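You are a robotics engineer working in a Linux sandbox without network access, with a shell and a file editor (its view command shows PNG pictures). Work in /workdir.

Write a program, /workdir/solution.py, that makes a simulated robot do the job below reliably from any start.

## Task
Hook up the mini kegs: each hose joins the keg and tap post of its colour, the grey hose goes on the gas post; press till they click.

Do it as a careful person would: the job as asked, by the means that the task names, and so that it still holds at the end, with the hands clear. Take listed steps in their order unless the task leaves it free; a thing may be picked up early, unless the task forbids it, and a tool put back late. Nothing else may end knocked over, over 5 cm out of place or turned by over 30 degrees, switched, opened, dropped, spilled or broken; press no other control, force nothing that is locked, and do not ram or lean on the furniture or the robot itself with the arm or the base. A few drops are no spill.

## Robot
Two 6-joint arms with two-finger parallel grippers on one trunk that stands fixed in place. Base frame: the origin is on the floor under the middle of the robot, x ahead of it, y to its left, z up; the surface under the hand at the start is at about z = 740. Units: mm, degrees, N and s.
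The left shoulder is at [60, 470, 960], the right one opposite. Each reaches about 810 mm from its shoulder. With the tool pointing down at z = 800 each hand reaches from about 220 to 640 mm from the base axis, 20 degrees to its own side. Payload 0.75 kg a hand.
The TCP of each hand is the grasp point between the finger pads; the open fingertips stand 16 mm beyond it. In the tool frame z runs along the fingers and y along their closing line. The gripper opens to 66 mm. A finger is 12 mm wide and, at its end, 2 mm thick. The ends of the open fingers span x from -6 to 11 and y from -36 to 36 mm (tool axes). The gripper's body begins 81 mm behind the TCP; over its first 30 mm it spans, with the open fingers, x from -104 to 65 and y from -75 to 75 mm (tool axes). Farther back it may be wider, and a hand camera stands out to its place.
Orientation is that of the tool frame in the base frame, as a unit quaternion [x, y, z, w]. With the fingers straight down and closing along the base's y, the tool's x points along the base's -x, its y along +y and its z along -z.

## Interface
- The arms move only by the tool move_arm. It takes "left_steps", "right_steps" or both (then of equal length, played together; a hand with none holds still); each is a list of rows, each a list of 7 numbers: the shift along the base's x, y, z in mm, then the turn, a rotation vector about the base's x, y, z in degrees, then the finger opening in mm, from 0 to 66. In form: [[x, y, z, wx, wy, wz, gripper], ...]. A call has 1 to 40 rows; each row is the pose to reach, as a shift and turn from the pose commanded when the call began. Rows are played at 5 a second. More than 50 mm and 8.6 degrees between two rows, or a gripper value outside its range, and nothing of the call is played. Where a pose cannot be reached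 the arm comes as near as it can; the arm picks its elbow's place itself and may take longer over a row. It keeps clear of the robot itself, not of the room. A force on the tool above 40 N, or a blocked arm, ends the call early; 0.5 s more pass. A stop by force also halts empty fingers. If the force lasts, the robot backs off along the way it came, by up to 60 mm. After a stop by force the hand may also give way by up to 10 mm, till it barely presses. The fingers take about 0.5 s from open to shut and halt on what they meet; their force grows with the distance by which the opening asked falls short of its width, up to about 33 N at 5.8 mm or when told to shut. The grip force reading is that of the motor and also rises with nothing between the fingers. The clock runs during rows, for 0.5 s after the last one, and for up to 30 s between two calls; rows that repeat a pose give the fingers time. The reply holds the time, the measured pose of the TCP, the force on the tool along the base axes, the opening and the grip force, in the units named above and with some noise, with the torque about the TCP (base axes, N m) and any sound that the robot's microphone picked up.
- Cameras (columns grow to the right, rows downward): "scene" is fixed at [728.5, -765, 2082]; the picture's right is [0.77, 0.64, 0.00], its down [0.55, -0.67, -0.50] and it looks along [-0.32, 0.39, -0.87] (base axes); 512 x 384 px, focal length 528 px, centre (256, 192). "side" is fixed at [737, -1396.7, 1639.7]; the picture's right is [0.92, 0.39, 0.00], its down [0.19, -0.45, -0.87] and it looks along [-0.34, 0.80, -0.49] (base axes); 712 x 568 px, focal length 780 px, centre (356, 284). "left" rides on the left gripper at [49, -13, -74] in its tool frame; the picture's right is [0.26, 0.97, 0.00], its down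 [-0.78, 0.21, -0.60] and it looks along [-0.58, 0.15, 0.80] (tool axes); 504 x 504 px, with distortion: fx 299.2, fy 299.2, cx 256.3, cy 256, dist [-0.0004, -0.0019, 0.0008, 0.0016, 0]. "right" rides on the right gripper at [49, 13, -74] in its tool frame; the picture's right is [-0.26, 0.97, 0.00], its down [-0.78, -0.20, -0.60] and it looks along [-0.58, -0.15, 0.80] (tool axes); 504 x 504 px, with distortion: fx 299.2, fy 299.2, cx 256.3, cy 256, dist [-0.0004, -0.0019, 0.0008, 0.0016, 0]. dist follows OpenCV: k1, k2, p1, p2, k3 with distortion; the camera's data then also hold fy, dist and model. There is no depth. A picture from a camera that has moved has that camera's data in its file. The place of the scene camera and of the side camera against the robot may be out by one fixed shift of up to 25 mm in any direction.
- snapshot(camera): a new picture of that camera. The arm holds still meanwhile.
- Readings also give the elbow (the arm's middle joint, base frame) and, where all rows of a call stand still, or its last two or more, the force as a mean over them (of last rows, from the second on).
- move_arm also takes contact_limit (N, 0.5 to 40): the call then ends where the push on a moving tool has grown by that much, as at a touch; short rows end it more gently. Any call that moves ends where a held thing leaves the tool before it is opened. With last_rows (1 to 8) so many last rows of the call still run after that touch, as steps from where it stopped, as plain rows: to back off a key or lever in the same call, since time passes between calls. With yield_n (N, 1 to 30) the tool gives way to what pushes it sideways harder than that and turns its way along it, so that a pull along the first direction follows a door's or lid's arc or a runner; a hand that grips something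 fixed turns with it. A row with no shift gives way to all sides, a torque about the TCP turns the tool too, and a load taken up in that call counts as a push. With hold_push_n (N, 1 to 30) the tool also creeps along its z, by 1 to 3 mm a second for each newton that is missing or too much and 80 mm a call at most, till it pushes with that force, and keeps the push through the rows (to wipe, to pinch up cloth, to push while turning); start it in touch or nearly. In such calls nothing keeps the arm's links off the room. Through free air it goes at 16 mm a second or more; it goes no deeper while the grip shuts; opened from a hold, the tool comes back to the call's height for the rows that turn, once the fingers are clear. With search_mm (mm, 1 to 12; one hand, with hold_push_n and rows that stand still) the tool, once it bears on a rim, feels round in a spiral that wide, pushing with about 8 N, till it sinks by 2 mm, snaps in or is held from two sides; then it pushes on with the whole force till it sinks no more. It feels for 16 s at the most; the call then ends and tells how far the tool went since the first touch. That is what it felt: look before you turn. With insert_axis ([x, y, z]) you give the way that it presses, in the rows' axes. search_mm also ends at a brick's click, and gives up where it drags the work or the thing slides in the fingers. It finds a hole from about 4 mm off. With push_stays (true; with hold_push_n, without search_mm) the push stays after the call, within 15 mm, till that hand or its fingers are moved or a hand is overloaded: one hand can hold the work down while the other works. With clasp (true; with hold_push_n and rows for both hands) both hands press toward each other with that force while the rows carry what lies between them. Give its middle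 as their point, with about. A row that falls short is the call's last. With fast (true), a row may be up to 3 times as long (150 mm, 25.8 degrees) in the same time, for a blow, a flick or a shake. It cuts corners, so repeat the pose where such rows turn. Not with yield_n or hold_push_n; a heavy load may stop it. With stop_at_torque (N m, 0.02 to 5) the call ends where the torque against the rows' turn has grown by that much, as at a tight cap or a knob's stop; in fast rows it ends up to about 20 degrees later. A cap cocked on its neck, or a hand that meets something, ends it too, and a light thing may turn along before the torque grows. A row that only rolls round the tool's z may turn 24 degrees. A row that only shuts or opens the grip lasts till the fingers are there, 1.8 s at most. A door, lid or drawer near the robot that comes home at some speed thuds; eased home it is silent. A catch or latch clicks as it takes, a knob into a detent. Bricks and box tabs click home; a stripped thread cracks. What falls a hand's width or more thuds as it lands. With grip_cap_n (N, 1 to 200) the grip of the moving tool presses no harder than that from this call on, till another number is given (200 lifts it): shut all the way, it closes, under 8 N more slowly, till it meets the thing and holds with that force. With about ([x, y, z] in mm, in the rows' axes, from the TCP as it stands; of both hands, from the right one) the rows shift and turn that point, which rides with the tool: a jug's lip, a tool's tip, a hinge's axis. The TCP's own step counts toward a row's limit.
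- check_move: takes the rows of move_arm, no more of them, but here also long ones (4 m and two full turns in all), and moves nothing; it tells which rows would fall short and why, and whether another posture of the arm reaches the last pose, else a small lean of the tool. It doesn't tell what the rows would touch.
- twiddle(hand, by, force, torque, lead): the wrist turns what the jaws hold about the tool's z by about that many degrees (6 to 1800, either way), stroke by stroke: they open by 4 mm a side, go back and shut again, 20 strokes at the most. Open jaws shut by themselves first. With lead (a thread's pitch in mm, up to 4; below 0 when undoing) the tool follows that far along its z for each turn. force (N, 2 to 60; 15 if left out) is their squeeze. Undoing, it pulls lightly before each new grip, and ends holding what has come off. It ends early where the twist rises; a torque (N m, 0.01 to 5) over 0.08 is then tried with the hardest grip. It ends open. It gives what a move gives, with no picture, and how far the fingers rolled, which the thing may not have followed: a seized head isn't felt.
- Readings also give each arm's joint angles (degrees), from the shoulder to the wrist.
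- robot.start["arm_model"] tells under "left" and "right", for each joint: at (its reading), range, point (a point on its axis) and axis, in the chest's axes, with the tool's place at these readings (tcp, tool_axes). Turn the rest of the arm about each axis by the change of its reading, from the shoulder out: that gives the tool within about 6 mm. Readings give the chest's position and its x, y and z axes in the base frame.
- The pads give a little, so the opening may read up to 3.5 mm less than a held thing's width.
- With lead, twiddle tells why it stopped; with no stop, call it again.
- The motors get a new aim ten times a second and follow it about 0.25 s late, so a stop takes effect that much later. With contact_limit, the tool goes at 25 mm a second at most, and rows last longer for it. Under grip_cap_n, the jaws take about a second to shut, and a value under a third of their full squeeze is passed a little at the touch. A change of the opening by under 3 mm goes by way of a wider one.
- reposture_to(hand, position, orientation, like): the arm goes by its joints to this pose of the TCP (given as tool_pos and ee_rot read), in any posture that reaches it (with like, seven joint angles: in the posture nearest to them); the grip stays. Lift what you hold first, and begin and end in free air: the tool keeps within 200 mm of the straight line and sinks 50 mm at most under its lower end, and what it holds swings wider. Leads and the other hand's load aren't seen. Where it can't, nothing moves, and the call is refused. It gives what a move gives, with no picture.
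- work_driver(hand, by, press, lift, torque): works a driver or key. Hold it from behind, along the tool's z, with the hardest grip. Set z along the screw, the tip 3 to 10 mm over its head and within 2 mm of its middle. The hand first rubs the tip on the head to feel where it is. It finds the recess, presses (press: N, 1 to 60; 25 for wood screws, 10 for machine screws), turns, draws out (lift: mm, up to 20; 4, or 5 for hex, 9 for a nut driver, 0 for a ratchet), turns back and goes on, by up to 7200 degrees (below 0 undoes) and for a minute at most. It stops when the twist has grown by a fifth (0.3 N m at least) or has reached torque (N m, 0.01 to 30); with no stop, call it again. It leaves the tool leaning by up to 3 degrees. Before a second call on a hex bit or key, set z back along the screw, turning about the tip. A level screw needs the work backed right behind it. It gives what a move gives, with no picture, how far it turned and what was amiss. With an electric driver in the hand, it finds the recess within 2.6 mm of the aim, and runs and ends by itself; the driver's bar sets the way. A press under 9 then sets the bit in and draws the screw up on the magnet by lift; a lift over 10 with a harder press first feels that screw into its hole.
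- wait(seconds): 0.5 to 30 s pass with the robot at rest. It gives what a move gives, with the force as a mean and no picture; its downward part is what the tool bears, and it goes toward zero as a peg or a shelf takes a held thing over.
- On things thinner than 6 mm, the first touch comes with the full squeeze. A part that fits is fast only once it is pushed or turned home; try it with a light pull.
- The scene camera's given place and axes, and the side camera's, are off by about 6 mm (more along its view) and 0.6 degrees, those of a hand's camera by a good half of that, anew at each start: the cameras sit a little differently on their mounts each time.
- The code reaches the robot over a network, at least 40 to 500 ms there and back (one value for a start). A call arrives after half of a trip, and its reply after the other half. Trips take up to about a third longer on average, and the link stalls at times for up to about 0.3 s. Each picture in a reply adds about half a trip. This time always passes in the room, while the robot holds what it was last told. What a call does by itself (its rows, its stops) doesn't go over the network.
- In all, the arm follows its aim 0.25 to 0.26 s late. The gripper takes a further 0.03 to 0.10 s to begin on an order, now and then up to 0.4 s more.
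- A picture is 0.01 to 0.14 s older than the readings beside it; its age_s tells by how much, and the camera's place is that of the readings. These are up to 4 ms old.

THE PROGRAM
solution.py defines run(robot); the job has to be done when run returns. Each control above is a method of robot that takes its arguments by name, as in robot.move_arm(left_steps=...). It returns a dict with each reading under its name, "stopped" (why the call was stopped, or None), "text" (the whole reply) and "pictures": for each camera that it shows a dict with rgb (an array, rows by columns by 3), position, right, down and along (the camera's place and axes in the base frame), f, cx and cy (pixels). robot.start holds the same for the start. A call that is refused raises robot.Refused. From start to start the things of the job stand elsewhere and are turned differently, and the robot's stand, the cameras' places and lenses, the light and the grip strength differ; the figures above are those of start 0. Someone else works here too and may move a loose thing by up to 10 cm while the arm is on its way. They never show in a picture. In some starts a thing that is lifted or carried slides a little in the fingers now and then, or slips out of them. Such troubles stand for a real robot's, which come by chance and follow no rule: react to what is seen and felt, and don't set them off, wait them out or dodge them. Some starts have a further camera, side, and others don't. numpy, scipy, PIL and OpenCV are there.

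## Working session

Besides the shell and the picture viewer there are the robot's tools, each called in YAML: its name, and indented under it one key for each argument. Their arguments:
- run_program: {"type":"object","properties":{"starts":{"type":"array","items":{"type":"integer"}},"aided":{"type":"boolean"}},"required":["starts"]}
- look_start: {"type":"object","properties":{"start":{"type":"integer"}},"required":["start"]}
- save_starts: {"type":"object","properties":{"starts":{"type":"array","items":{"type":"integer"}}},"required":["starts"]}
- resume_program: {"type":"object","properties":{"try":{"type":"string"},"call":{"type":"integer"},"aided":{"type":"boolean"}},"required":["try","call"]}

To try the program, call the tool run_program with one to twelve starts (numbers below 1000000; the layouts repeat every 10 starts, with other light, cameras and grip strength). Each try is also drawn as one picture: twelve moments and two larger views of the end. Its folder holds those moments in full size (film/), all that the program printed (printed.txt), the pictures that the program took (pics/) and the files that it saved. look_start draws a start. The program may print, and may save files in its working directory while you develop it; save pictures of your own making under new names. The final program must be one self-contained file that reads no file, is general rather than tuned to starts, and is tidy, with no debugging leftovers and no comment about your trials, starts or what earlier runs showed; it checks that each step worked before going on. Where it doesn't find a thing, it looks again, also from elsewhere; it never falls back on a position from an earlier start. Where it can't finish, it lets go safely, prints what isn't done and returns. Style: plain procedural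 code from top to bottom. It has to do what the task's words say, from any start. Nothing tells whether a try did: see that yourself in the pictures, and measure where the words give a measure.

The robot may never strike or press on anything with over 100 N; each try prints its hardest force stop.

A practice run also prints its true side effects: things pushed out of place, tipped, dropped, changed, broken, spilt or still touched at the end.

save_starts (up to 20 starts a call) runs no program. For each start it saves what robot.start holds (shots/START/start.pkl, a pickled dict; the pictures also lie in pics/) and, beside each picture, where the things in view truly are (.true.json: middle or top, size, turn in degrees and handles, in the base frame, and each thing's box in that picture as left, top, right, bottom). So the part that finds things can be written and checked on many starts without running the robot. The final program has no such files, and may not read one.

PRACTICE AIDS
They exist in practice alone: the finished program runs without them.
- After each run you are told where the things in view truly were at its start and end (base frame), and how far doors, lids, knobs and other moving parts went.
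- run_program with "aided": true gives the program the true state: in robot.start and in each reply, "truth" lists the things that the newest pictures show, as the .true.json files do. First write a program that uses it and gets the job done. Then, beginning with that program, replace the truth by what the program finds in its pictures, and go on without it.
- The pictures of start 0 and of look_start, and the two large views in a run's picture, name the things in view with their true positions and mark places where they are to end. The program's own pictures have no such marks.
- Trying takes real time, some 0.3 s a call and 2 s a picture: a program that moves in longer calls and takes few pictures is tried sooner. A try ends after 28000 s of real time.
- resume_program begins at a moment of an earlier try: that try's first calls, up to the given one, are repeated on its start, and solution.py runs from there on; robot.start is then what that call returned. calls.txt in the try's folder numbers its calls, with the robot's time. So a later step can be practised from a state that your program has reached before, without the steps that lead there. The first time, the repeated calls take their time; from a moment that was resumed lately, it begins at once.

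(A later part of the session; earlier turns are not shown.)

```bash
cd /workdir; cat src/p5_plan.py
```

```text
# ---------------------------------------------------------------- keeping clear
# A solid is a box with a rounded rim: its middle, its axes, its half sizes and the radius added around its z.

def rod(foot, axis, length, radius):
    return np.array([*(foot + axis * length / 2), *across(axis)[0], *across(axis)[1], *axis, 0, 0, length / 2, radius])


def block(centre, axes, half):
    return np.array([*centre, *axes.T.ravel(), half[0] - 8, half[1] - 8, half[2], 8])


def clearances(points, solids):
    """The distance of each point from the nearest of some solids; below zero where it lies within one."""
    axes = solids[:, 3:12].reshape(-1, 3, 3)
    local = np.abs(axes @ points.T - axes @ solids[:, :3, None]) - solids[:, 12:15, None]
    side = np.sqrt(np.maximum(local[:, 0], 0) ** 2 + np.maximum(local[:, 1], 0) ** 2) - solids[:, 15:]
    outside = np.sqrt(np.maximum(side, 0) ** 2 + np.maximum(local[:, 2], 0) ** 2)
    return np.min(outside + np.minimum(np.maximum(side, local[:, 2]), 0), axis=0)


def clearance(points, solids):
    return clearances(points, solids).min()


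def row_axes(posts):
    """Level axes of the row of posts: away from the robot, from the taps to the kegs, up."""
    return rot_z(heading(posts['keg', 'blue'] - posts['tap', 'grey']) - 90)


def fixed_solids(posts):
    """Kegs, manifold, posts and gas bottle, placed by the posts, and the robot's own platform."""
    axes, flat = row_axes(posts), np.array([1, 1, 0])
    taps = np.array([place for (kind, _), place in posts.items() if kind == 'tap']) * flat + TABLE * UP
    kegs = np.array([place for (kind, _), place in posts.items() if kind == 'keg']) * flat + TABLE * UP
    length = np.ptp(taps @ axes[:, 1]) / 2 + 42
    bottle = posts['tap', 'grey'] * flat + TABLE * UP + axes @ [47, -116, 0]
    return np.array([block(taps.mean(0) + 35 * UP, axes, (25, length, 35)), rod(bottle, UP, 125, 38), rod(bottle, UP, 215, 24),
                     block([0, 0, TABLE + 115], np.eye(3), (205, 600, 28))]
                    + [rod(keg, UP, height, radius) for keg in kegs for height, radius in ((118, 56), (135, 46), (166, 33))]
                    + [rod(place - 15 * UP, UP, 15, RING[2]) for place in posts.values()]
                    + [rod(place, UP, NIPPLE[1], NIPPLE[2]) for place in posts.values()])


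def plug_solids(plug):
    """A plug's barb with the start of its hose, its collar and its body."""
    return np.array([rod(plug['place'] + BARB_HEIGHT * plug['axis'], plug['barb'], 40, 4),
                     rod(plug['place'], plug['axis'], COLLAR[1], COLLAR[2]), rod(plug['place'], plug['axis'], CAP[1], BODY[2])])


def box_points(low, high, step=22.0):
    grid = np.stack(np.meshgrid(*[np.linspace(a, b, int((b - a) / step) + 2) for a, b in zip(low, high)]), -1).reshape(-1, 3)
    return grid[np.any((grid == low) | (grid == high), axis=1)]


def finger_points(opening):
    corners = np.array([finger_corners(side, opening, length)[1] for side in (-1, 1) for length in (0, 5, 11, 18, 26, 36, 48, 62, 78)])
    return np.concatenate([corners, (corners + corners[:, [1, 0, 3, 2]])[:, ::2] / 2], 1).reshape(-1, 3)


# The hand behind its fingers: rail, camera, bracket and motor.
HAND = np.concatenate([box_points((-20, -75, -100), (20, 75, -75)), box_points((40, -32, -95), (62, 32, -72)),
                       box_points((-104, -30, -140), (-45, 30, -100), 35), box_points((-40, -30, -200), (25, 30, -110), 45)])
OPENING = 45.0
FINGERS = finger_points(OPENING)


def arm_points(arm, q, pose):
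    """Points on the hand behind its fingers and on the underside of the forearm."""
    wrist = pose[0] - arm['tool'] * pose[1][:, 2]
    elbow = arm['shoulder'] + arm['upper'] * (rot_z(arm['sign'] * q[0]) @ rot_y(q[1] + arm['crank']))[:, 2]
    return np.concatenate([pose[0] + HAND @ pose[1].T, np.linspace(wrist, elbow, 10)[:7] - 35 * UP])


def retreat(pose, distance):
    """The pose from which the fingers come down on a plug, and to which they leave it."""
    return pose[0] + distance * unit(UP - pose[1][:, 2]), pose[1]


def pose_cost(arm, pose, solids):
    """How awkward it is to bring the open fingers to a pose; infinite if out of reach or if anything is in the way."""
    joints, above = joints_for(arm, pose), joints_for(arm, retreat(pose, 60))
    if joints is None or above is None:
        return np.inf
    body, fingers = arm_points(arm, joints, pose), pose[0] + FINGERS @ pose[1].T
    lift = retreat(pose, 1)[0] - pose[0]
    near = solids[np.linalg.norm(solids[:, :2] - pose[0][:2], axis=1) < 330]
    room = min(body[:, 2].min() - TABLE, clearance(np.concatenate([body, body + 55 * lift]), solids))
    tight = clearance(np.concatenate([fingers, fingers + 20 * lift, fingers + 45 * lift]), near) if len(near) else 99
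    low = fingers[:, 2].min() - TABLE
    if room < 5 or tight < 1 or low < 0.5:
        return np.inf
    bend = min(joints[2], above[2]) - arm['crank']
    return (3 * ramp(room, 22, 5) ** 2 + 3 * ramp(tight, 9, 1) ** 2 + ramp(low, 5, 0) + 2 * ramp(bend, 45, 16) ** 2
            + ramp(joints[4], 35, 14) + 0.5 * ramp(abs(joints[5]), 90, 170) + 1.5 * ramp(abs(joints[3]), 35, 150))


# ---------------------------------------------------------------- choosing what to do

# Ways to hold a plug: how far above its mouth, the lean of the fingers against its axis, and what that costs.
HOLDS = [(24, -20, 0.5), (23, 0, 0.0), (24, 15, 0.0), (25, 30, 0.1), (25, 45, 0.3), (25, 58, 1.0),
         (9, 45, 2.0), (8, 55, 2.2), (7, 70, 2.6), (7, 90, 3.0), (7, -90, 3.5), (7, -70, 3.5), (8, -55, 3.5), (9, -45, 3.5)]
STAND_COST = 3.0
HOSE_LENGTH = 595.0


def is_upright(plug):
    return plug['axis'][2] > 0.8


def grasp_pose(plug, grasp):
    """The tool pose of a grasp, and how the plug then sits in the tool frame."""
    height, lean, azimuth, side = grasp
    first = plug['barb'] if is_upright(plug) else unit(plug['axis'] * plug['axis'][2] - UP)
    frame = np.array([first, np.cross(plug['axis'], first), plug['axis']]).T @ rot_z(azimuth)
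    level = frame @ rot_y(180 - lean)
    axes = turn(frame[:, 0] * side) @ level
    held = dict(colour=plug['colour'], axis=level.T @ plug['axis'], barb=level.T @ plug['barb'],
                width=2 * (BODY if height > COLLAR[1] else COLLAR)[2])
    held['place'] = PAD - height * held['axis']
    return (plug['place'] + (height + abs(side) / 8) * plug['axis'] - axes @ PAD, axes), held


def grasp_cost(work, pose, held):
    """A grasp should leave the barb free, and differ from those that have failed."""
    if pose[1][2, 2] > -0.4:
        return np.inf
    shut = FINGERS - np.sign(FINGERS) * [0, (OPENING - held['width']) / 2, 0]
    coming = FINGERS + 12 * (retreat(pose, 1)[0] - pose[0]) @ pose[1]
    room = clearance(np.concatenate([shut, (shut + FINGERS) / 2, FINGERS, coming]), plug_solids(held)[:1])
    failures = sum(np.linalg.norm(pose[0] - place) < 25 and np.trace(pose[1].T @ axes) > 2.8 for place, axes in work['failed'])
    return 2 * ramp(room, 8, 0) ** 2 + 1.5 * failures if room > 0.5 else np.inf


def upright_pose(held, spot, azimuth):
    """The tool pose that stands a held plug on a spot with its barb towards `azimuth`."""
    axes = rot_z(azimuth) @ np.array([held['barb'], np.cross(held['axis'], held['barb']), held['axis']])
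    return spot - axes @ held['place'], axes


def obstacles(work, without=None):
    plugs = [plug for plug in [*work['plugs'], *work['seated'].values()] if plug is not without]
    return np.concatenate([work['fixed'], *map(plug_solids, plugs)])


def without_post(solids, post):
    return solids[(np.linalg.norm(solids[:, :2] - post[:2], axis=1) > 8) | (solids[:, 2] < post[2] - 12)]


def barb_cost(work, key, barb):
    """A hose should leave its post to the front, and keep off the posts that are still free."""
    end = work['posts'][key] + 55 * barb
    free = [place for other, place in work['posts'].items() if other != key and other not in work['seated']]
    return (1.2 * ramp(barb @ row_axes(work['posts'])[:, 0], -1, 0.8) ** 1.5
            + sum(2 * ramp(np.linalg.norm((end - place)[:2]), 60, 30) for place in free))


def best_seat(work, arm, held, key, memo):
    """The cost of the best way to put a held plug on a post, and the barb's azimuth for it."""
    post, solids = work['posts'][key], without_post(obstacles(work), work['posts'][key])
    offset = heading(upright_pose(held, post, 0)[1][:, 1])
    hold = (arm['hand'], key, *np.round([*held['place'], *held['axis']], 2))
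    if hold not in memo:
        memo[hold] = [(way, pose_cost(arm, upright_pose(held, post, way - offset), solids)) for way in range(0, 360, 15)]
    return min([(cost + barb_cost(work, key, towards(way - offset)), way - offset) for way, cost in memo[hold] if cost < np.inf],
               default=(np.inf, 0))


def post_for(work, plug):
    """The post that a loose plug belongs on: of a hose's two plugs, the one further along the row goes to the keg."""
    free = [key for key in work['posts'] if key[1] == plug['colour'] and key not in work['seated']]
    twins = [other for other in work['plugs'] if other['colour'] == plug['colour'] and other is not plug]
    if len(free) == 2 and twins:
        return 'keg' if (middle(plug) - middle(twins[0])) @ row_axes(work['posts'])[:, 1] > 0 else 'tap', plug['colour']
    return min(free, key=lambda key: np.linalg.norm(work['posts'][key] - middle(plug)))


def other_ends(work, plug):
    """The middle of the plug at the other end of a plug's hose, in a list that is empty if there is none."""
    return [middle(other) for other in [*work['plugs'], *work['seated'].values()]
            if other['colour'] == plug['colour'] and other is not plug]


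def drag_cost(ends, spot):
    """The cost of taking a plug so far that its hose drags the other end along."""
    return sum(4 * ramp(np.linalg.norm(end - spot), 470, 620) for end in ends)


def hose_ends(work, colour, loose):
    """Where the ends of a hose are while only these plugs are still loose."""
    ends = {key: place for key, place in work['posts'].items() if key[1] == colour}
    return ends | {post_for(work, plug): middle(plug) for plug in loose if plug['colour'] == colour}


def covering(work, plug, loose, spot):
    """How surely a plug's hose sweeps or covers a spot when the plug goes to its post, from 0 to 1."""
    key = post_for(work, plug)
    post, ends = work['posts'][key], hose_ends(work, plug['colour'], loose)
    last = sum(other['colour'] == plug['colour'] for other in loose) == 1
    slack = HOSE_LENGTH - max(np.linalg.norm(end - post) for other, end in ends.items() if other != key) if last else 0
    swept = np.array([post, *ends.values()], np.float32)[:, :2].copy()
    return ramp(cv2.pointPolygonTest(swept, (float(spot[0]), float(spot[1])), True) + 0.2 * slack, -50, 0)


def order_costs(work, loose, memo):
    """For each loose plug, the least that the hoses disturb each other in all if it is the next to be connected."""
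    state = tuple(map(id, loose))
    if state not in memo:
        memo[state] = []
        for plug in loose:
            key, others = post_for(work, plug), [other for other in loose if other['colour'] != plug['colour']]
            ends = [end for other, end in hose_ends(work, plug['colour'], loose).items() if other != key]
            hoses = [spot for colour in {other['colour'] for other in others}
                     for spot in np.linspace(*hose_ends(work, colour, loose).values(), 5)[1:4]]
            memo[state].append(sum(3 * covering(work, plug, loose, middle(other)) for other in others)
                               + sum(0.3 * covering(work, plug, loose, spot) for spot in hoses) + drag_cost(ends, work['posts'][key])
                               + min(order_costs(work, [other for other in loose if other is not plug], memo), default=0))
    return memo[state]


def in_the_way(work, spot):
    """How surely one of the drink hoses will sweep or cover a spot."""
    loose = [plug for plug in work['plugs'] if plug['colour'] != 'grey']
    return max([covering(work, plug, state, spot) for plug in loose for state in (loose, [plug])], default=0)


def free_spots(work, plug, key):
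    """Open places on the table where a plug can be stood for a better grasp, best first, each with its cost."""
    post, axes = work['posts'][key], row_axes(work['posts'])
    spots = (post * [1, 1, 0] + TABLE * UP) + level_grid((-190, -120), (-300, 301), 0, 20).reshape(-1, 3) @ axes.T
    others = [other for other in work['plugs'] if other is not plug]
    hoses = sum(level_colours(plug['views'], (spots + 3 * UP + 12 * towards(angle))[None].astype(np.float32))[0].max(1)
                for angle in range(0, 360, 45))
    costs = [np.linalg.norm(spot - plug['place']) / 200 + np.linalg.norm((spot - post)[:2]) / 300 + drag_cost(other_ends(work, plug), spot)
             + sum(6 * ramp(np.linalg.norm((middle(other) + 15 * other['barb'] - spot)[:2]), 95, 45) for other in others)
             + (6 * in_the_way(work, spot) if plug['colour'] == 'grey' else 0) + 3 * ramp(spot[0], 345, 300)
             for spot in spots] + np.minimum(hoses, 1.5)
    return [(costs[k], spots[k]) for k in np.argsort(costs)[[0, 2, 5, 9, 14, 20, 30, 45]]]


def in_room(held, pose):
    """A held plug in the base frame, for a given tool pose."""
    return dict(held, place=pose[0] + pose[1] @ held['place'], axis=pose[1] @ held['axis'], barb=pose[1] @ held['barb'])


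def best_stand(work, arm, held, plug, key, spots):
    """The cost and the tool pose of the best way to put a held plug down: upright if it can be, else lying."""
    solids, best = obstacles(work, plug), (np.inf, None)
    shoulder = work['arms']['left' if key[0] == 'keg' else 'right']['shoulder']
    lean = np.degrees(np.arctan2(-held['axis'][0], -held['axis'][2]))
    for cost, spot in spots:
        inward = heading(unit(shoulder - spot) - 0.5 * row_axes(work['posts'])[:, 0])
        ways = [(extra, upright_pose(held, spot + 2 * UP, inward + change))
                for change, extra in ((0, 0), (-30, 0.3), (30, 0.3), (180, 1), (-60, 1.2), (60, 1.2), (150, 1.4), (210, 1.4))]
        for change in (0, -35, 35, -70, 70):
            axes = leaning(inward + change + 180 * (lean < 0), np.clip(lean - np.copysign(90, lean), -25, 35))
            lying = in_room(held, (np.zeros(3), axes))
            lowest = min(underside(lying['place'], lying['axis']), (FINGERS @ axes.T)[:, 2].min() - 3)
            ways.append((9 + abs(change) / 50, (spot + (2 - lowest) * UP, axes)))
        for extra, pose in ways:
            if cost + extra < best[0]:
                best = min(best, (cost + extra + pose_cost(arm, pose, solids), pose), key=lambda way: way[0])
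    return best


def plan_plug(work, plug, key, limit, may_seat):
    """The cheapest job under `limit` that takes a plug to its post, or to a better place on the table; else None."""
    solids, memo, picks, best = obstacles(work, plug), {}, [], None
    sides = [(0, 0.0), (-12, 0.7), (12, 0.7), (-24, 2.2), (24, 2.2)]
    holds = sorted((cost + extra, height, lean, side) for height, lean, cost in HOLDS for side, extra in sides
                   if side == 0 or is_upright(plug) and height > COLLAR[1])
    for base, height, lean, side in holds:
        for azimuth in range(0, 360, 15) if base < limit else ():
            grasp = (height, lean, azimuth, side)
            pose, held = grasp_pose(plug, grasp)
            own = base + grasp_cost(work, pose, held)
            for arm in work['arms'].values():
                cost = own + pose_cost(arm, pose, solids) if own < limit else np.inf
                if cost < limit:
                    picks.append(dict(cost=cost, arm=arm, grasp=grasp, held=held, plug=plug, key=key))
                    cost += best_seat(work, arm, held, key, memo)[0] if may_seat else 2 + STAND_COST
                if cost < limit:
                    best, limit = dict(picks[-1], cost=cost, stand=False), cost
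    best = best if may_seat else None
    extra = STAND_COST + 2 * work['stood'].count(key)
    picks = [pick for pick in sorted(picks, key=lambda pick: pick['cost']) if pick['cost'] + extra < limit]
    spots = free_spots(work, plug, key) if picks else []
    for pick in picks[:12]:
        if pick['cost'] + extra < limit:
            cost = pick['cost'] + extra + 0.5 * best_stand(work, pick['arm'], pick['held'], plug, key, spots)[0]
            if cost < limit:
                best, limit = dict(pick, cost=cost, stand=True), cost
    return best


def choose_job(work):
    """What to do next: the plug whose hose disturbs the others least. The gas comes last, but may be set aside early."""
    drinks = [plug for plug in work['plugs'] if plug['colour'] != 'grey']
    costs = order_costs(work, drinks, {})
    queue = [(2 * (cost - min(costs)), plug, True) for cost, plug in zip(costs, drinks)]
    for plug in work['plugs']:
        if plug['colour'] == 'grey' and not drinks:
            queue.append((0.0, plug, True))
        elif plug['colour'] == 'grey' and (in_the_way(work, middle(plug)) > 0.6 or min(gap(plug, other) for other in drinks) < 60):
            queue.append((-7.0, plug, False))
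    best, limit = None, 60.0
    for rank, plug, may_seat in sorted(queue, key=lambda entry: entry[0]):
        job = plan_plug(work, plug, post_for(work, plug), limit - rank, may_seat)
        if job:
            best, limit = job, rank + job['cost']
    return best
```

```bash
cd /workdir; cat src/p6_act.py dev/trace.py; cat dev/x4.py dev/brief.sh dev/lib.py
```

```text
# ---------------------------------------------------------------- moving about

PARK = (320, 440, 1020, 0, 0)
SAFE_HEIGHT = TABLE + 245


def leg_cost(arm, first, last, solids, held, ends):
    """The cost of a move by the joints: its length, and how far it nears things, sweeps low or stretches a held hose."""
    floor = TABLE + 110 if held else SAFE_HEIGHT - 15
    tips = FINGERS[::2] if held is None else np.concatenate([FINGERS[::2], rims(held['place'], held['axis'], COLLAR)[::6]])
    cost, stretch, before = np.abs(last - first).max() / 150, 0.0, forward(arm, first + arm['error'][:6])[0]
    for q in np.linspace(first, last, 2 + int(np.abs(last - first).max() / 5))[1:]:
        pose = forward(arm, q + arm['error'][:6])
        points = np.concatenate([arm_points(arm, q, pose)[::2], pose[0] + tips @ pose[1].T])
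        room = min(clearance(points, solids), points[:, 2].min() - TABLE)
        step, before = pose[0] - before, pose[0]
        cost += (np.linalg.norm(step) + 10) / 300 * (1 + 60 * ramp(room, 28, -10) ** 2) + 5 * (room < 0)
        cost += np.linalg.norm(step[:2]) / 40 * ramp(pose[0][2], floor, floor - 90)
        for end in ends:
            stretch = max(stretch, np.linalg.norm(pose[0] + 35 * pose[1] @ held['barb'] - end))
    return cost + 4 * ramp(stretch, 500, 700)


def lifted(arm, pose, height):
    """Joints for a pose raised to a height, and drawn in as far as the arm needs for that."""
    inward = unit((arm['shoulder'] - pose[0]) * [1, 1, 0])
    for back in range(0, 200, 30):
        q = joints_for(arm, (pose[0] + max(height - pose[0][2], 0) * UP + back * inward, pose[1]))
        if q is not None:
            return q
    return None


def travel(work, arm, goal, held=None):
    """Take a hand to a true pose by the clearest of a few ways; tells whether it got there."""
    if np.linalg.norm(arm['command'][0] - arm['read'][0]) > 30:
        arm['command'] = arm['read']
    here, last = tool_pose(arm), joints_for(arm, goal)
    if last is None:
        return False
    solids, ends, ahead = obstacles(work), other_ends(work, held) if held else [], row_axes(work['posts'])[:, 0]

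    def cost(first, last):
        return leg_cost(arm, first, last, solids, held, ends)

    def stops(pose):
        low = pose[0][2] + 45 if held else SAFE_HEIGHT
        front = (pose[0] - ahead * np.clip(pose[0][0] - 330, 0, 80), pose[1])
        ways = [(pose, low), (pose, SAFE_HEIGHT + 65), (front, pose[0][2] if held else low), (front, SAFE_HEIGHT + 65)]
        return [q for way in ways if (q := lifted(arm, *way)) is not None]

    outs = [(0.0, [])] + [(0.3 + cost(arm['joints'], q), [q]) for q in stops(here)]
    ins = [(0.0, [])] + [(0.3 + cost(q, last), [q]) for q in stops(goal)]
    best = (np.inf, [])
    for known, out, into in sorted([(a + b, out, into) for a, out in outs for b, into in ins], key=lambda way: way[0]):
        if known < best[0]:
            best = min(best, (known + cost((out or [arm['joints']])[0], (into or [last])[0]), out + into), key=lambda way: way[0])
    reply = play(work['robot'], work['arms'], {arm['hand']: by_joints(arm, best[1] + [last], 25.0 if held else 36.0)})
    if reply['stopped'] and not (held and not holds(arm)):
        shift(work, arm, 30 * unit(here[0] - tool_pose(arm)[0] + 10 * UP) + 30 * UP, 10.0)
    return not reply['stopped'] and np.linalg.norm(tool_pose(arm)[0] - goal[0]) < 35


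def make_room(work, arm=None):
    """Park every hand but the one that is to work."""
    for other in work['arms'].values():
        if other is not arm and np.linalg.norm(tool_pose(other)[0] - mirrored(other, *PARK)[0]) > 60:
            travel(work, other, mirrored(other, *PARK))


def settle(work, arm, goal, within, tries):
    """Steer till the tool is within a level and a vertical distance of a pose; returns how far it is off."""
    for _ in range(tries):
        reply = steer(work['robot'], work['arms'], arm, goal)
        miss = goal[0] - tool_pose(arm)[0]
        if reply is None or reply['stopped']:
            return np.inf
        if np.linalg.norm(miss[:2]) < within[0] and abs(miss[2]) < within[1]:
            break
    return np.linalg.norm(miss)


def shift(work, arm, change, step=20.0):
    goal = (arm['command'][0] + change, arm['command'][1])
    return play(work['robot'], work['arms'], {arm['hand']: straight(arm['command'], goal, step)})


def set_grip(work, arm, opening):
    arm['grip'] = opening
    play(work['robot'], work['arms'], {arm['hand']: [arm['command']] * 3})


def let_go(work, arm):
    """Open the fingers and draw them clear."""
    set_grip(work, arm, OPENING)
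    pose = tool_pose(arm)
    shift(work, arm, retreat(pose, 70)[0] - pose[0])


def holds(arm):
    return arm['grip'] == 0 and arm['opening'] > 17


# ---------------------------------------------------------------- keeping track of the plugs

def loose_counts(work):
    counts = {colour: sum(key[1] == colour and key not in work['seated'] for key in work['posts']) for colour in COLOURS}
    return {colour: count for colour, count in counts.items() if count}


def take_stock(work, views, y_range=(-640, 640)):
    """Bring the list of loose plugs up to date; those that the views cannot show stay as they were."""
    counts = loose_counts(work)
    solids = np.concatenate([work['fixed'], *map(plug_solids, work['seated'].values())])
    found = [dict(plug, fresh=len(plug['views']) > 1) for plug in find_plugs(views, counts, solids, y_range)]
    kept = [plug for plug in work['plugs'] if all(gap(plug, other) > 25 for other in found if other['fresh'])
            and (len(seeing(views, middle(plug))) < 2 or not y_range[0] + 30 < plug['place'][1] < y_range[1] - 30)]
    work['plugs'] = []
    for colour, count in counts.items():
        new, old = ([plug for plug in plugs if plug['colour'] == colour] for plugs in (found, kept))
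        old.sort(key=lambda plug: -min([gap(plug, other) for other in new], default=0))
        sure = [plug for plug in new if plug['fresh'] and plug['merit'] > 0.25]
        unsure = [plug for plug in new if all(gap(plug, other) > 45 for other in sure + old)]
        work['plugs'] += (sure + old + unsure)[:count]


def view_from(work, arm, camera, spot):
    """A picture of a spot from a given place of the hand's camera; None if the hand cannot get there."""
    ways = []
    for change in range(-135, 136, 45):
        axes = leaning(heading(spot - arm['shoulder']) + change, 10)
        axes = turn(np.degrees(np.cross(unit(axes @ arm['mount'][1] @ [0, -0.42, 1]), unit(spot - camera)))) @ axes
        pose = (camera - axes @ arm['mount'][0], axes)
        cost = pose_cost(arm, pose, obstacles(work))
        if cost < 3:
            ways.append((cost + np.abs(joints_for(arm, pose) - arm['joints']).max() / 80 + 4 * (1 + axes[2, 2]), pose))
    if ways and travel(work, arm, min(ways, key=lambda way: way[0])[1]):
        return look(work['robot'], arm)
    return None


def views_around(work, spot):
    """Pictures of a spot from three sides, by the nearer hand."""
    arm = min(work['arms'].values(), key=lambda arm: np.linalg.norm(arm['shoulder'] - spot))
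    make_room(work, arm)
    arm['grip'] = 66.0
    front, row = max(spot[0] - 140, 235), max(place[0] for place in work['posts'].values())
    back, side = min(front + 190, max(row, spot[0] + 50) - 25), np.sign(tool_pose(arm)[0][1] - spot[1] + 1e-6)
    height, views = max(SAFE_HEIGHT + 65, spot[2] + 160), []
    for x, y in ((back, 120 * side), (front, 0), (back, -120 * side)):
        for share in (1.0, 0.7, 0.4):
            view = view_from(work, arm, np.array([spot[0] + share * (x - spot[0]), spot[1] + share * y, height]), spot)
            if view:
                views.append(view)
                break
    return views


def inspect(work, plug):
    """Take a close look at the place of a plug, and at the hoses around it."""
    spot = middle(plug)
    views = views_around(work, spot)
    work['plugs'] = [other for other in work['plugs'] if other is not plug]
    if views:
        take_stock(work, views, (spot[1] - 170, spot[1] + 170))


def search(work):
    """Look over the whole table again."""
    make_room(work)
    for arm in work['arms'].values():
        arm['grip'] = 66.0
    work['plugs'] = []
    take_stock(work, survey(work['robot'], work['arms']))


# ---------------------------------------------------------------- taking a plug and pressing it home

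def take(work, job):
    """Pick up a plug; returns how it sits in the hand, or None if the hand has come away empty."""
    arm, plug, grasp = job['arm'], job['plug'], job['grasp']
    pose = grasp_pose(plug, grasp)[0]
    arm['grip'] = OPENING
    if not travel(work, arm, retreat(pose, 62)):
        return None
    view = look(work['robot'], arm)
    place, axis, quality = fit_plug([view], plug['colour'], plug['place'], plug['axis'], (9, 9, 1.5, 3, 3), 6.0)
    if quality < 0.5:
        return None
    barb = find_barb([view], plug['colour'], place, axis)[0]
    if angle_between(barb, plug['barb']) > 14:
        barb = unit(plug['barb'] - (plug['barb'] @ axis) * axis)
    plug = dict(plug, place=place, axis=axis, barb=barb)
    pose, held = grasp_pose(plug, grasp)
    there = settle(work, arm, retreat(pose, 32), (2, 5), 3) < 8 and settle(work, arm, pose, (1.5, 1.2), 4) < 4
    if there and arm['opening'] < OPENING + 1.2:
        reached = tool_pose(arm)
        set_grip(work, arm, 0.0)
        if abs(arm['opening'] - held['width']) < 2.5:
            shift(work, arm, 65 * UP)
            if holds(arm):
                slip = reached[1].T @ (pose[0] - reached[0]) * [1, 0, 1]
                return dict(held, place=held['place'] + slip)
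    let_go(work, arm)
    return None


def put_down(work, arm, held, plug, key):
    """Set a held plug down on an open part of the table; returns where it is."""
    pose = best_stand(work, arm, held, plug, key, free_spots(work, plug, key))[1]
    if pose and travel(work, arm, (pose[0] + 60 * UP, pose[1]), held) and holds(arm):
        held = fit_in_hand(look(work['robot'], arm), held) or held
        pose = best_stand(work, arm, held, plug, key, [(0, in_room(held, pose)['place'] * [1, 1, 0] + TABLE * UP)])[1] or pose
        if travel(work, arm, (pose[0] + 40 * UP, pose[1]), held):
            settle(work, arm, (pose[0] + 12 * UP, pose[1]), (3, 4), 2)
            settle(work, arm, (pose[0] - 2 * UP, pose[1]), (3, 1.5), 2)
    left = in_room(held, tool_pose(arm))
    let_go(work, arm)
    return left


def press(work, arm, pose, post):
    """Press a plug that hovers over its post down till it clicks; tells whether it then stands a light pull."""
    def push(force):
        goal = forward(arm, base + deflection(arm, post + 10 * UP, np.array(force, float)))
        return play(work['robot'], work['arms'], {arm['hand']: straight(arm['command'], goal, 9.0)})

    arm['clicked'] = False
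    steer(work['robot'], work['arms'], arm, (pose[0] + 11 * UP, pose[1]), 5.0)
    height = tool_pose(arm)[0][2] - pose[0][2]
    base = inverse(arm, (arm['command'][0] - min(height, 16) * UP, arm['command'][1]))
    if base is None:
        return False
    for force in (0, 8, 15, 21, 27, 33, 39, 45):
        stopped = push((0, 0, -force))['stopped']
        height = tool_pose(arm)[0][2] - pose[0][2]
        jammed = height < -9 or (height > 16 and force > 10) or stopped or not holds(arm)
        if arm['clicked'] or jammed or np.linalg.norm(arm['force']) > 30:
            break
    for angle in range(0, 360, 90):
        if not arm['clicked'] and not jammed:
            jammed = push(5 * towards(angle) - force * UP)['stopped']
    push((0, 0, 0))
    height = tool_pose(arm)[0][2]
    push((0, 0, 12))
    fast = arm['clicked'] and tool_pose(arm)[0][2] - height < 4
    if fast:
        push((0, 0, 0))
    return fast


def connect(work, arm, held, key):
    """Carry a held plug to its post and press it home; returns the hold, and whether the plug is on."""
    post = work['posts'][key]
    for attempt in range(4):
        cost, azimuth = best_seat(work, arm, held, key, {})
        if cost == np.inf or not holds(arm):
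            break
        pose = upright_pose(held, post, azimuth)
        hover = (pose[0] + 58 * UP - 10 * unit(pose[1][:, 0] * [1, 1, 0]), pose[1])
        if not travel(work, arm, retreat(pose, 60) if joints_for(arm, hover) is None else hover, held) or not holds(arm):
            continue
        view = look(work['robot'], arm)
        seen = fit_in_hand(view, held)
        if seen is None and held['width'] > 2 * BODY[2]:
            break
        held = seen or held
        carried = in_room(held, view['tool'])
        covers = [rims(carried['place'], carried['axis'], part, 1.5) for part in (COLLAR, BODY)]
        seen, quality = fit_post([view], key[1], post, (5, 5, 2), 5.0, covers)
        target = seen if quality > 0.5 else post
        swung = angle_between(carried['axis'], UP)
        pose = upright_pose(held, target, heading(carried['barb']))
        if swung > 15 or pose_cost(arm, pose, without_post(obstacles(work), post)) == np.inf:
            continue
        if settle(work, arm, (pose[0] + 28 * UP, pose[1]), (1.0, 4), 5) > 6 or not holds(arm):
            continue
        if press(work, arm, pose, target):
            return held, True
        settle(work, arm, (pose[0] + 40 * UP, pose[1]), (5, 12), 2)
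    return held, False


def is_seated(views, key, post):
    """Whether the views show a plug of the right colour standing on a post."""
    views = seeing(views, post + 30 * UP)
    return hunt(lambda places, axes: plug_scores(views, key[1], places, axes), np.tile(post, (6, 1)), np.tile(UP, (6, 1)), 2.5, 1.0)[2] > 0.2


def do_job(work, job):
    arm, plug, key = job['arm'], job['plug'], job['key']
    make_room(work, arm)
    held = take(work, job)
    for other in work['plugs']:
        other['fresh'] = False
    if held is None:
        work['failed'].append(grasp_pose(plug, job['grasp'])[0])
        return
    work['plugs'] = [other for other in work['plugs'] if other is not plug]
    held = fit_in_hand(look(work['robot'], arm), held) or held
    held, done = (held, False) if job['stand'] else connect(work, arm, held, key)
    left = in_room(held, tool_pose(arm))
    if done:
        let_go(work, arm)
        work['seated'][key] = dict(left, place=work['posts'][key], axis=UP)
        return
    if holds(arm):
        left = put_down(work, arm, held, plug, key)
        work['stood'].append(key)
    else:
        left = dict(left, place=left['place'] * [1, 1, 0] + TABLE * UP, axis=UP)
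    work['plugs'].append(dict(plug, place=left['place'], axis=left['axis'], barb=left['barb'], fresh=False))


# ---------------------------------------------------------------- the job

def get_ready(robot):
    """Calibrate the arms and find the posts and plugs; None if that fails even after a second look."""
    arms, views = {hand: make_arm(robot.start, hand) for hand in HANDS}, []
    for _ in range(2):
        views += survey(robot, arms)
        posts = find_posts(views) if calibrate(arms, views) else {}
        if len(posts) == 7:
            work = dict(robot=robot, arms=arms, posts=posts, fixed=fixed_solids(posts), plugs=[], seated={}, failed=[], stood=[])
            take_stock(work, views)
            for plug in work['plugs']:
                plug['fresh'] = False
            return work
    return None


def run(robot):
    work = get_ready(robot)
    if work is None:
        print('Nothing is hooked up: the posts were not found.')
        return
    searched, jobs = True, 0
    while len(work['seated']) < len(work['posts']) and jobs < 30:
        complete = len(work['plugs']) + len(work['seated']) == len(work['posts'])
        job = choose_job(work) if complete or searched else None
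        if job is None and searched:
            break
        if job is None:
            search(work)
            searched = True
        elif not job['plug']['fresh']:
            inspect(work, job['plug'])
            jobs += 0.25
        else:
            do_job(work, job)
            searched, jobs = False, jobs + 1
    make_room(work)
    missing = [' '.join(key[::-1]) for key in work['posts'] if key not in work['seated']]
    print('Not hooked up: ' + ', '.join(missing) if missing else 'All plugs have clicked home.')


# ---- development trace
import time as _time, pickle as _pickle
np.set_printoptions(precision=1, suppress=True, linewidth=220)
_LOG = open('dbg.txt', 'w'); _S = dict(clock=0, pic=0, t0=_time.time(), views=[])
def _log(*a): print('%4.0f' % _S['clock'], *a, file=_LOG, flush=True)
def _pl(p): return '%s%s t%.0f b%.0f m%.2f' % (p['colour'][0:3], np.round(middle(p)).astype(int), angle_between(p['axis'], UP), heading(p['barb']), p.get('merit', 0))
def _hd(h): return None if h is None else 'pad%s lean%.0f roll%.1f q%.2f' % (np.array([np.cross(h['axis'], PAD - h['place'])[1], h['place'][1], (PAD - h['place']) @ h['axis']]), np.degrees(np.arctan2(-h['axis'][0], -h['axis'][2])), np.degrees(h['axis'][1]), h.get('quality', 0))
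def _wrap(name, after):
    inner = globals()[name]
    def outer(*a, **k):
        t = _time.process_time(); r = inner(*a, **k); after(r, _time.process_time() - t, *a, **k); return r
    globals()[name] = outer
def _play(r, t, robot, arms, paths, **k):
    _S['clock'] = r['clock']
    if r['stopped'] or r.get('heard', 'snap') != 'snap': _log('    !', list(paths), str(r['stopped']).replace('the force on the tool passed its limit at', '').replace('stopped in ', '').replace('; the commanded pose is now the measured one', '').split('(the read')[0], r.get('heard'), *['%s %s' % (tool_pose(arms[h])[0], arms[h]['opening']) for h in paths])
    if _S.get('press'):
        a, p = _S['press']; _S['trace'].append('%s%.0f' % (tool_pose(a)[0] - p[0], a['force'][2]))
_wrap('play', _play)
def _look(r, t, robot, arm):
    _S['views'].append({k: v for k, v in r.items()}); r['n'] = _S['views'][-1]['n'] = _S['pic']; _S['pic'] += 1
    _S['views'][-1]['truth'] = _S.get('truth'); _S['views'][-1]['clock'] = _S['clock']
    _S['views'][-1]['rgb'] = cv2.imencode('.jpg', r['rgb'], [1, 96])[1]
_wrap('look', _look)
def _ready(r, t, robot):
    _S['work'] = r
    if r:
        for v in _S['views']: place_view(r['arms'][v['hand']], v)
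        _log('ready %.0fs' % t, {k[0][0] + k[1][0]: np.round(p).astype(int).tolist() for k, p in r['posts'].items()})
_wrap('get_ready', _ready)
_wrap('take_stock', lambda r, t, work, views, *a: _log(' stock %.1fs' % t, [v['n'] for v in views][-3:], '; '.join(_pl(p) for p in work['plugs'] if p['fresh']), '| old', sum(not p['fresh'] for p in work['plugs'])))
_wrap('choose_job', lambda r, t, work: _log('JOB %.1fs' % t, r and (r['key'], r['arm']['hand'], r['grasp'], 'STAND' * r['stand'], '%.1f' % r['cost'], _pl(r['plug']))) if r is None or r['plug']['fresh'] else None)
_wrap('travel', lambda r, t, work, arm, goal, *a, **k: None if r else _log('  travel FAILED', goal[0], tool_pose(arm)[0]))
_wrap('settle', lambda r, t, work, arm, goal, within, tries: _log('  settle off', goal[0] - tool_pose(arm)[0], within) if r > np.hypot(*within) + .5 else None)
_wrap('fit_plug', lambda r, t, views, c, place, axis, spread, *a: _log('  refit #%d' % views[0]['n'], r[0] - place, 'q%.2f' % r[2]) if spread[0] == 9 else None)
_wrap('set_grip', lambda r, t, work, arm, o: _log('  grip %.1f' % arm['opening']) if o == 0 else None)
_wrap('take', lambda r, t, *a: r or _log('  take FAILED'))
_wrap('fit_in_hand', lambda r, t, view, held: _log('  hand #%d open%.1f' % (view['n'], view['opening']), _hd(r)))
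_wrap('fit_post', lambda r, t, views, c, place, *a: _log('  post', r[0] - place, 'q%.2f' % r[1]) if a else None)
_wrap('put_down', lambda r, t, *a: _log('  put down', _pl(r)))
_wrap('search', lambda r, t, *a: _log('SEARCHED'))
_press = press
def press(work, arm, pose, *a):
    _S['press'], _S['trace'] = (arm, pose), []
    r = _press(work, arm, pose, *a); _S['press'] = None
    _log('  PRESS', r, ' '.join(_S['trace'][-5:-3] if r else _S['trace'][:1] + _S['trace'][2:-2:2]), 'n%d' % len(_S['trace'])); return r
class _Proxy:
    def __init__(s, r): s.r = r
    def __getattr__(s, n): return getattr(s.r, n)
    def snapshot(s, **k):
        r = s.r.snapshot(**k); _S['truth'] = r.get('truth'); return r
_run = run
def run(robot):
    try: _run(_Proxy(robot))
    finally:
        w = _S.get('work') or {}
        _log('END real %.0fs pics %d seated %d' % (_time.time() - _S['t0'], _S['pic'], len(w.get('seated', []))))
        _pickle.dump((w.get('arms'), w.get('posts'), _S['views']), open('views.pkl', 'wb'))
def _st(arm, pose, r): return '%s%s F%s %s' % (tool_pose(arm)[0] - pose[0], turn_vector(tool_pose(arm)[1] @ pose[1].T), arm['force'], r.get('heard') or '') + (' STOP ' + str(r['stopped'])[:60] if r['stopped'] else '')
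def s_fixed(work, arm, pose, post):
    steer(work['robot'], work['arms'], arm, (pose[0] + 11 * UP, pose[1]), 5.0)
    height = tool_pose(arm)[0][2] - pose[0][2]
    base = inverse(arm, (arm['command'][0] - min(height, 16) * UP, arm['command'][1]))
    for force in (0, 8, 15, 21, 27, 33):
        r = play(work['robot'], work['arms'], {arm['hand']: straight(arm['command'], forward(arm, base + deflection(arm, post + 10 * UP, -force * UP)), 9.0)})
        _log('     ', force, _st(arm, pose, r))
        if arm['clicked'] or r['stopped'] or np.linalg.norm(arm['force']) > 32: break
def s_follow(work, arm, pose, post):
    steer(work['robot'], work['arms'], arm, (pose[0] + 20 * UP, pose[1]), 5.0)
    sag = inverse(arm, arm['command']) - inverse(arm, arm['read']) - arm['slack']
    steer(work['robot'], work['arms'], arm, (pose[0] + 8 * UP, pose[1]), 5.0)
    r = steer(work['robot'], work['arms'], arm, (tool_pose(arm)[0] * [1, 1, 0] + (pose[0][2] + 1) * UP, tool_pose(arm)[1]), 5.0)
    _log('     ', 0, _st(arm, pose, r))
    for force in (7, 12, 17, 22, 26, 30):
        bend = deflection(arm, post + 10 * UP, -force * UP)
        goal = inverse(arm, arm['read']) + sag + bend + np.clip(bend * 3, -SLACK, SLACK)
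        r = play(work['robot'], work['arms'], {arm['hand']: straight(arm['command'], forward(arm, goal), 9.0)})
        _log('     ', force, _st(arm, pose, r))
        if arm['clicked'] or r['stopped'] or np.linalg.norm(arm['force']) > 32: break
def builtin(**k):
    def s(work, arm, pose, post):
        steer(work['robot'], work['arms'], arm, (pose[0] + 8 * UP, pose[1]), 5.0)
        for force in (15, 22):
            t = _S['clock']
            try: r = work['robot'].move_arm(**{arm['hand'] + '_steps': [[0, 0, 0, 0, 0, 0, 0]] * 12}, hold_push_n=force, insert_axis=[0, 0, -1], **k)
            except work['robot'].Refused as e: _log('refused', e); return
            take_readings(arm, r); _S['clock'] = r['clock']
            _log('     ', force, _st(arm, pose, r), [l for l in r['text'].split('\n') if not l.startswith(('left_', 'right_', 'clock', 'chest'))])
            arm['clicked'] |= 'snap' in str(r.get('heard'))
            if arm['clicked'] or r['stopped']: break
        r = work['robot'].move_arm(**{arm['hand'] + '_steps': [[0, 0, 1, 0, 0, 0, 0]]}, contact_limit=40); take_readings(arm, r)
        _log('      after', _st(arm, pose, r))
        for k2 in range(3):
            if np.linalg.norm(arm['force']) < 9: break
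            r = work['robot'].move_arm(**{arm['hand'] + '_steps': [[0, 0, 10, 0, 0, 0, 0]]}); take_readings(arm, r)
        arm['command'] = arm['read']
    return s
def experiment(robot):
    work = get_ready(robot)
    key = ('keg', 'red'); post = work['posts'][key]
    inspect(work, plug_of(work, 'red', 1))
    job = plan_plug(work, plug_of(work, 'red', 1), key, 60, True); arm = job['arm']
    _log(job['grasp']); make_room(work, arm)
    held = take(work, job); work['plugs'] = [p for p in work['plugs'] if p is not job['plug']]
    radial = unit((post - arm['shoulder']) * [1, 1, 0])
    for off in (0, -3, 3):
        for name, s in (('follow', s_follow), ('yield', builtin(yield_n=2)), ('fixed', s_fixed)) + ((('push', builtin()),) if off == 0 else ()):
            if not holds(arm): return
            pose = upright_pose(held, post, best_seat(work, arm, held, key, {})[1])
            travel(work, arm, (pose[0] + 58 * UP - 10 * unit(pose[1][:, 0] * [1, 1, 0]), pose[1]), held)
            view = look(robot, arm); held = fit_in_hand(view, held) or held
            pose = upright_pose(held, post + off * radial, heading(in_room(held, view['tool'])['barb']))
            settle(work, arm, (pose[0] + 28 * UP, pose[1]), (1.0, 4), 5)
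            _log('TRIAL', name, off); arm['clicked'] = False
            s(work, arm, pose, post)
            for k in range(6):
                here = tool_pose(arm)
                if here[0][2] > pose[0][2] + 25: break
                steer(robot, work['arms'], arm, (here[0] + 20 * UP, here[1]))
#!/bin/bash
# short digest of run logs
for d in /workdir/runs/$1*; do echo "== $(basename $d)"; grep -E "FAILED|!|PRESS False|put down|SEARCH|END|None|STAND|settle off|grip (0|[0-9]|1[0-9]|2[5-9]|3[0-9])\.|n1[0-9]$" $d/dbg.txt | cut -c1-${2:-200}; done
import pickle, sys, glob, time
sys.path.insert(0,'/workdir/dev')
for _f in sorted(glob.glob('/workdir/src/p*.py')): exec(compile(open(_f).read(),_f,'exec'))
from mont import mont
np.set_printoptions(precision=1,suppress=True,linewidth=200)
def unpack(views):
    for v in views: v['rgb']=cv2.imdecode(v['rgb'],1)
    return views
def load(n):
    arms,views,truth=pickle.load(open(f'/workdir/cache/survey{n}.pkl','rb'))
    return arms,unpack(views),truth
def true_plugs(truth):
    out=[]
    for t in truth:
        if 'plug' in t['name']:
            b=towards(t['yaw']-90); out.append((t['name'].split()[0],np.array(t['centre'])-4.5*b,t['yaw']-90,t['tilt']))
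    return out
def bgr(v): return np.ascontiguousarray(v['rgb'][...,::-1])
def crop(v,p,half=60,size=220):
    px=project(v,p); s=v['focal'][0]/np.linalg.norm(v['camera'][0]-p)*half; k=size/2/s
    M=np.array([[k,0,size/2-px[0]*k],[0,k,size/2-px[1]*k]])
    return cv2.warpAffine(bgr(v),M,(size,size),flags=cv2.INTER_CUBIC),lambda P:(project(v,P)*k+M[:,2])
def draw_plug(im,f,pl,col=(0,255,0)):
    for part in (COLLAR,CAP):
        cv2.polylines(im,[cv2.convexHull((f(rims(pl['place'],pl['axis'],part))*8).astype(np.int32))],True,col,1,cv2.LINE_AA,3)
    if pl.get('barb') is not None:
        b=pl['place']+32*pl['axis']; cv2.polylines(im,[(f(np.array([b+12*pl['barb'],b+35*pl['barb']]))*8).astype(np.int32)],False,(255,0,255),1,cv2.LINE_AA,3)
def load_run(name):
    arms,posts,V=pickle.load(open(glob.glob(f'/workdir/runs/{name}*/views.pkl')[0],'rb'))
    for v in V: v['rgb']=cv2.imdecode(v['rgb'],1)
    return arms,posts,V
def mark(v,plugs):
    im=bgr(v).copy()
    for p in plugs:
        if project(v,middle(p)).min()>0: draw_plug(im,lambda P:project(v,P),p)
    cv2.putText(im,str(v.get('n','')),(5,20),0,.7,(255,255,0),2)
    return im
HC=[(40,40,255),(0,220,255),(255,120,30),(200,200,200)]
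def cloud(P,C,spot,half=110,k=1.5,plugs=()):
    n=int(2*half*k); top=np.zeros((n,n,3),np.uint8)+30; side=np.zeros((int(150*k),n,3),np.uint8)+50
    for i in np.argsort(P[:,2]):
        p=P[i]-spot; cv2.circle(top,(int(n/2-p[1]*k),int(n/2-p[0]*k)),2,tuple(c*(.45+.55*min(1,(P[i,2]-TABLE)/70)) for c in HC[C[i]]),-1)
        cv2.circle(side,(int(n/2-p[1]*k),int(side.shape[0]-(P[i,2]-TABLE)*k-3)),2,HC[C[i]],-1)
    for pl in plugs:
        draw_plug(top,lambda Q:n/2-(Q-spot)[...,1::-1]*k,pl); draw_plug(side,lambda Q:np.stack([n/2-(Q-spot)[...,1]*k,side.shape[0]-3-(Q[...,2]-TABLE)*k],-1),pl)
    return np.vstack([top,side])
```

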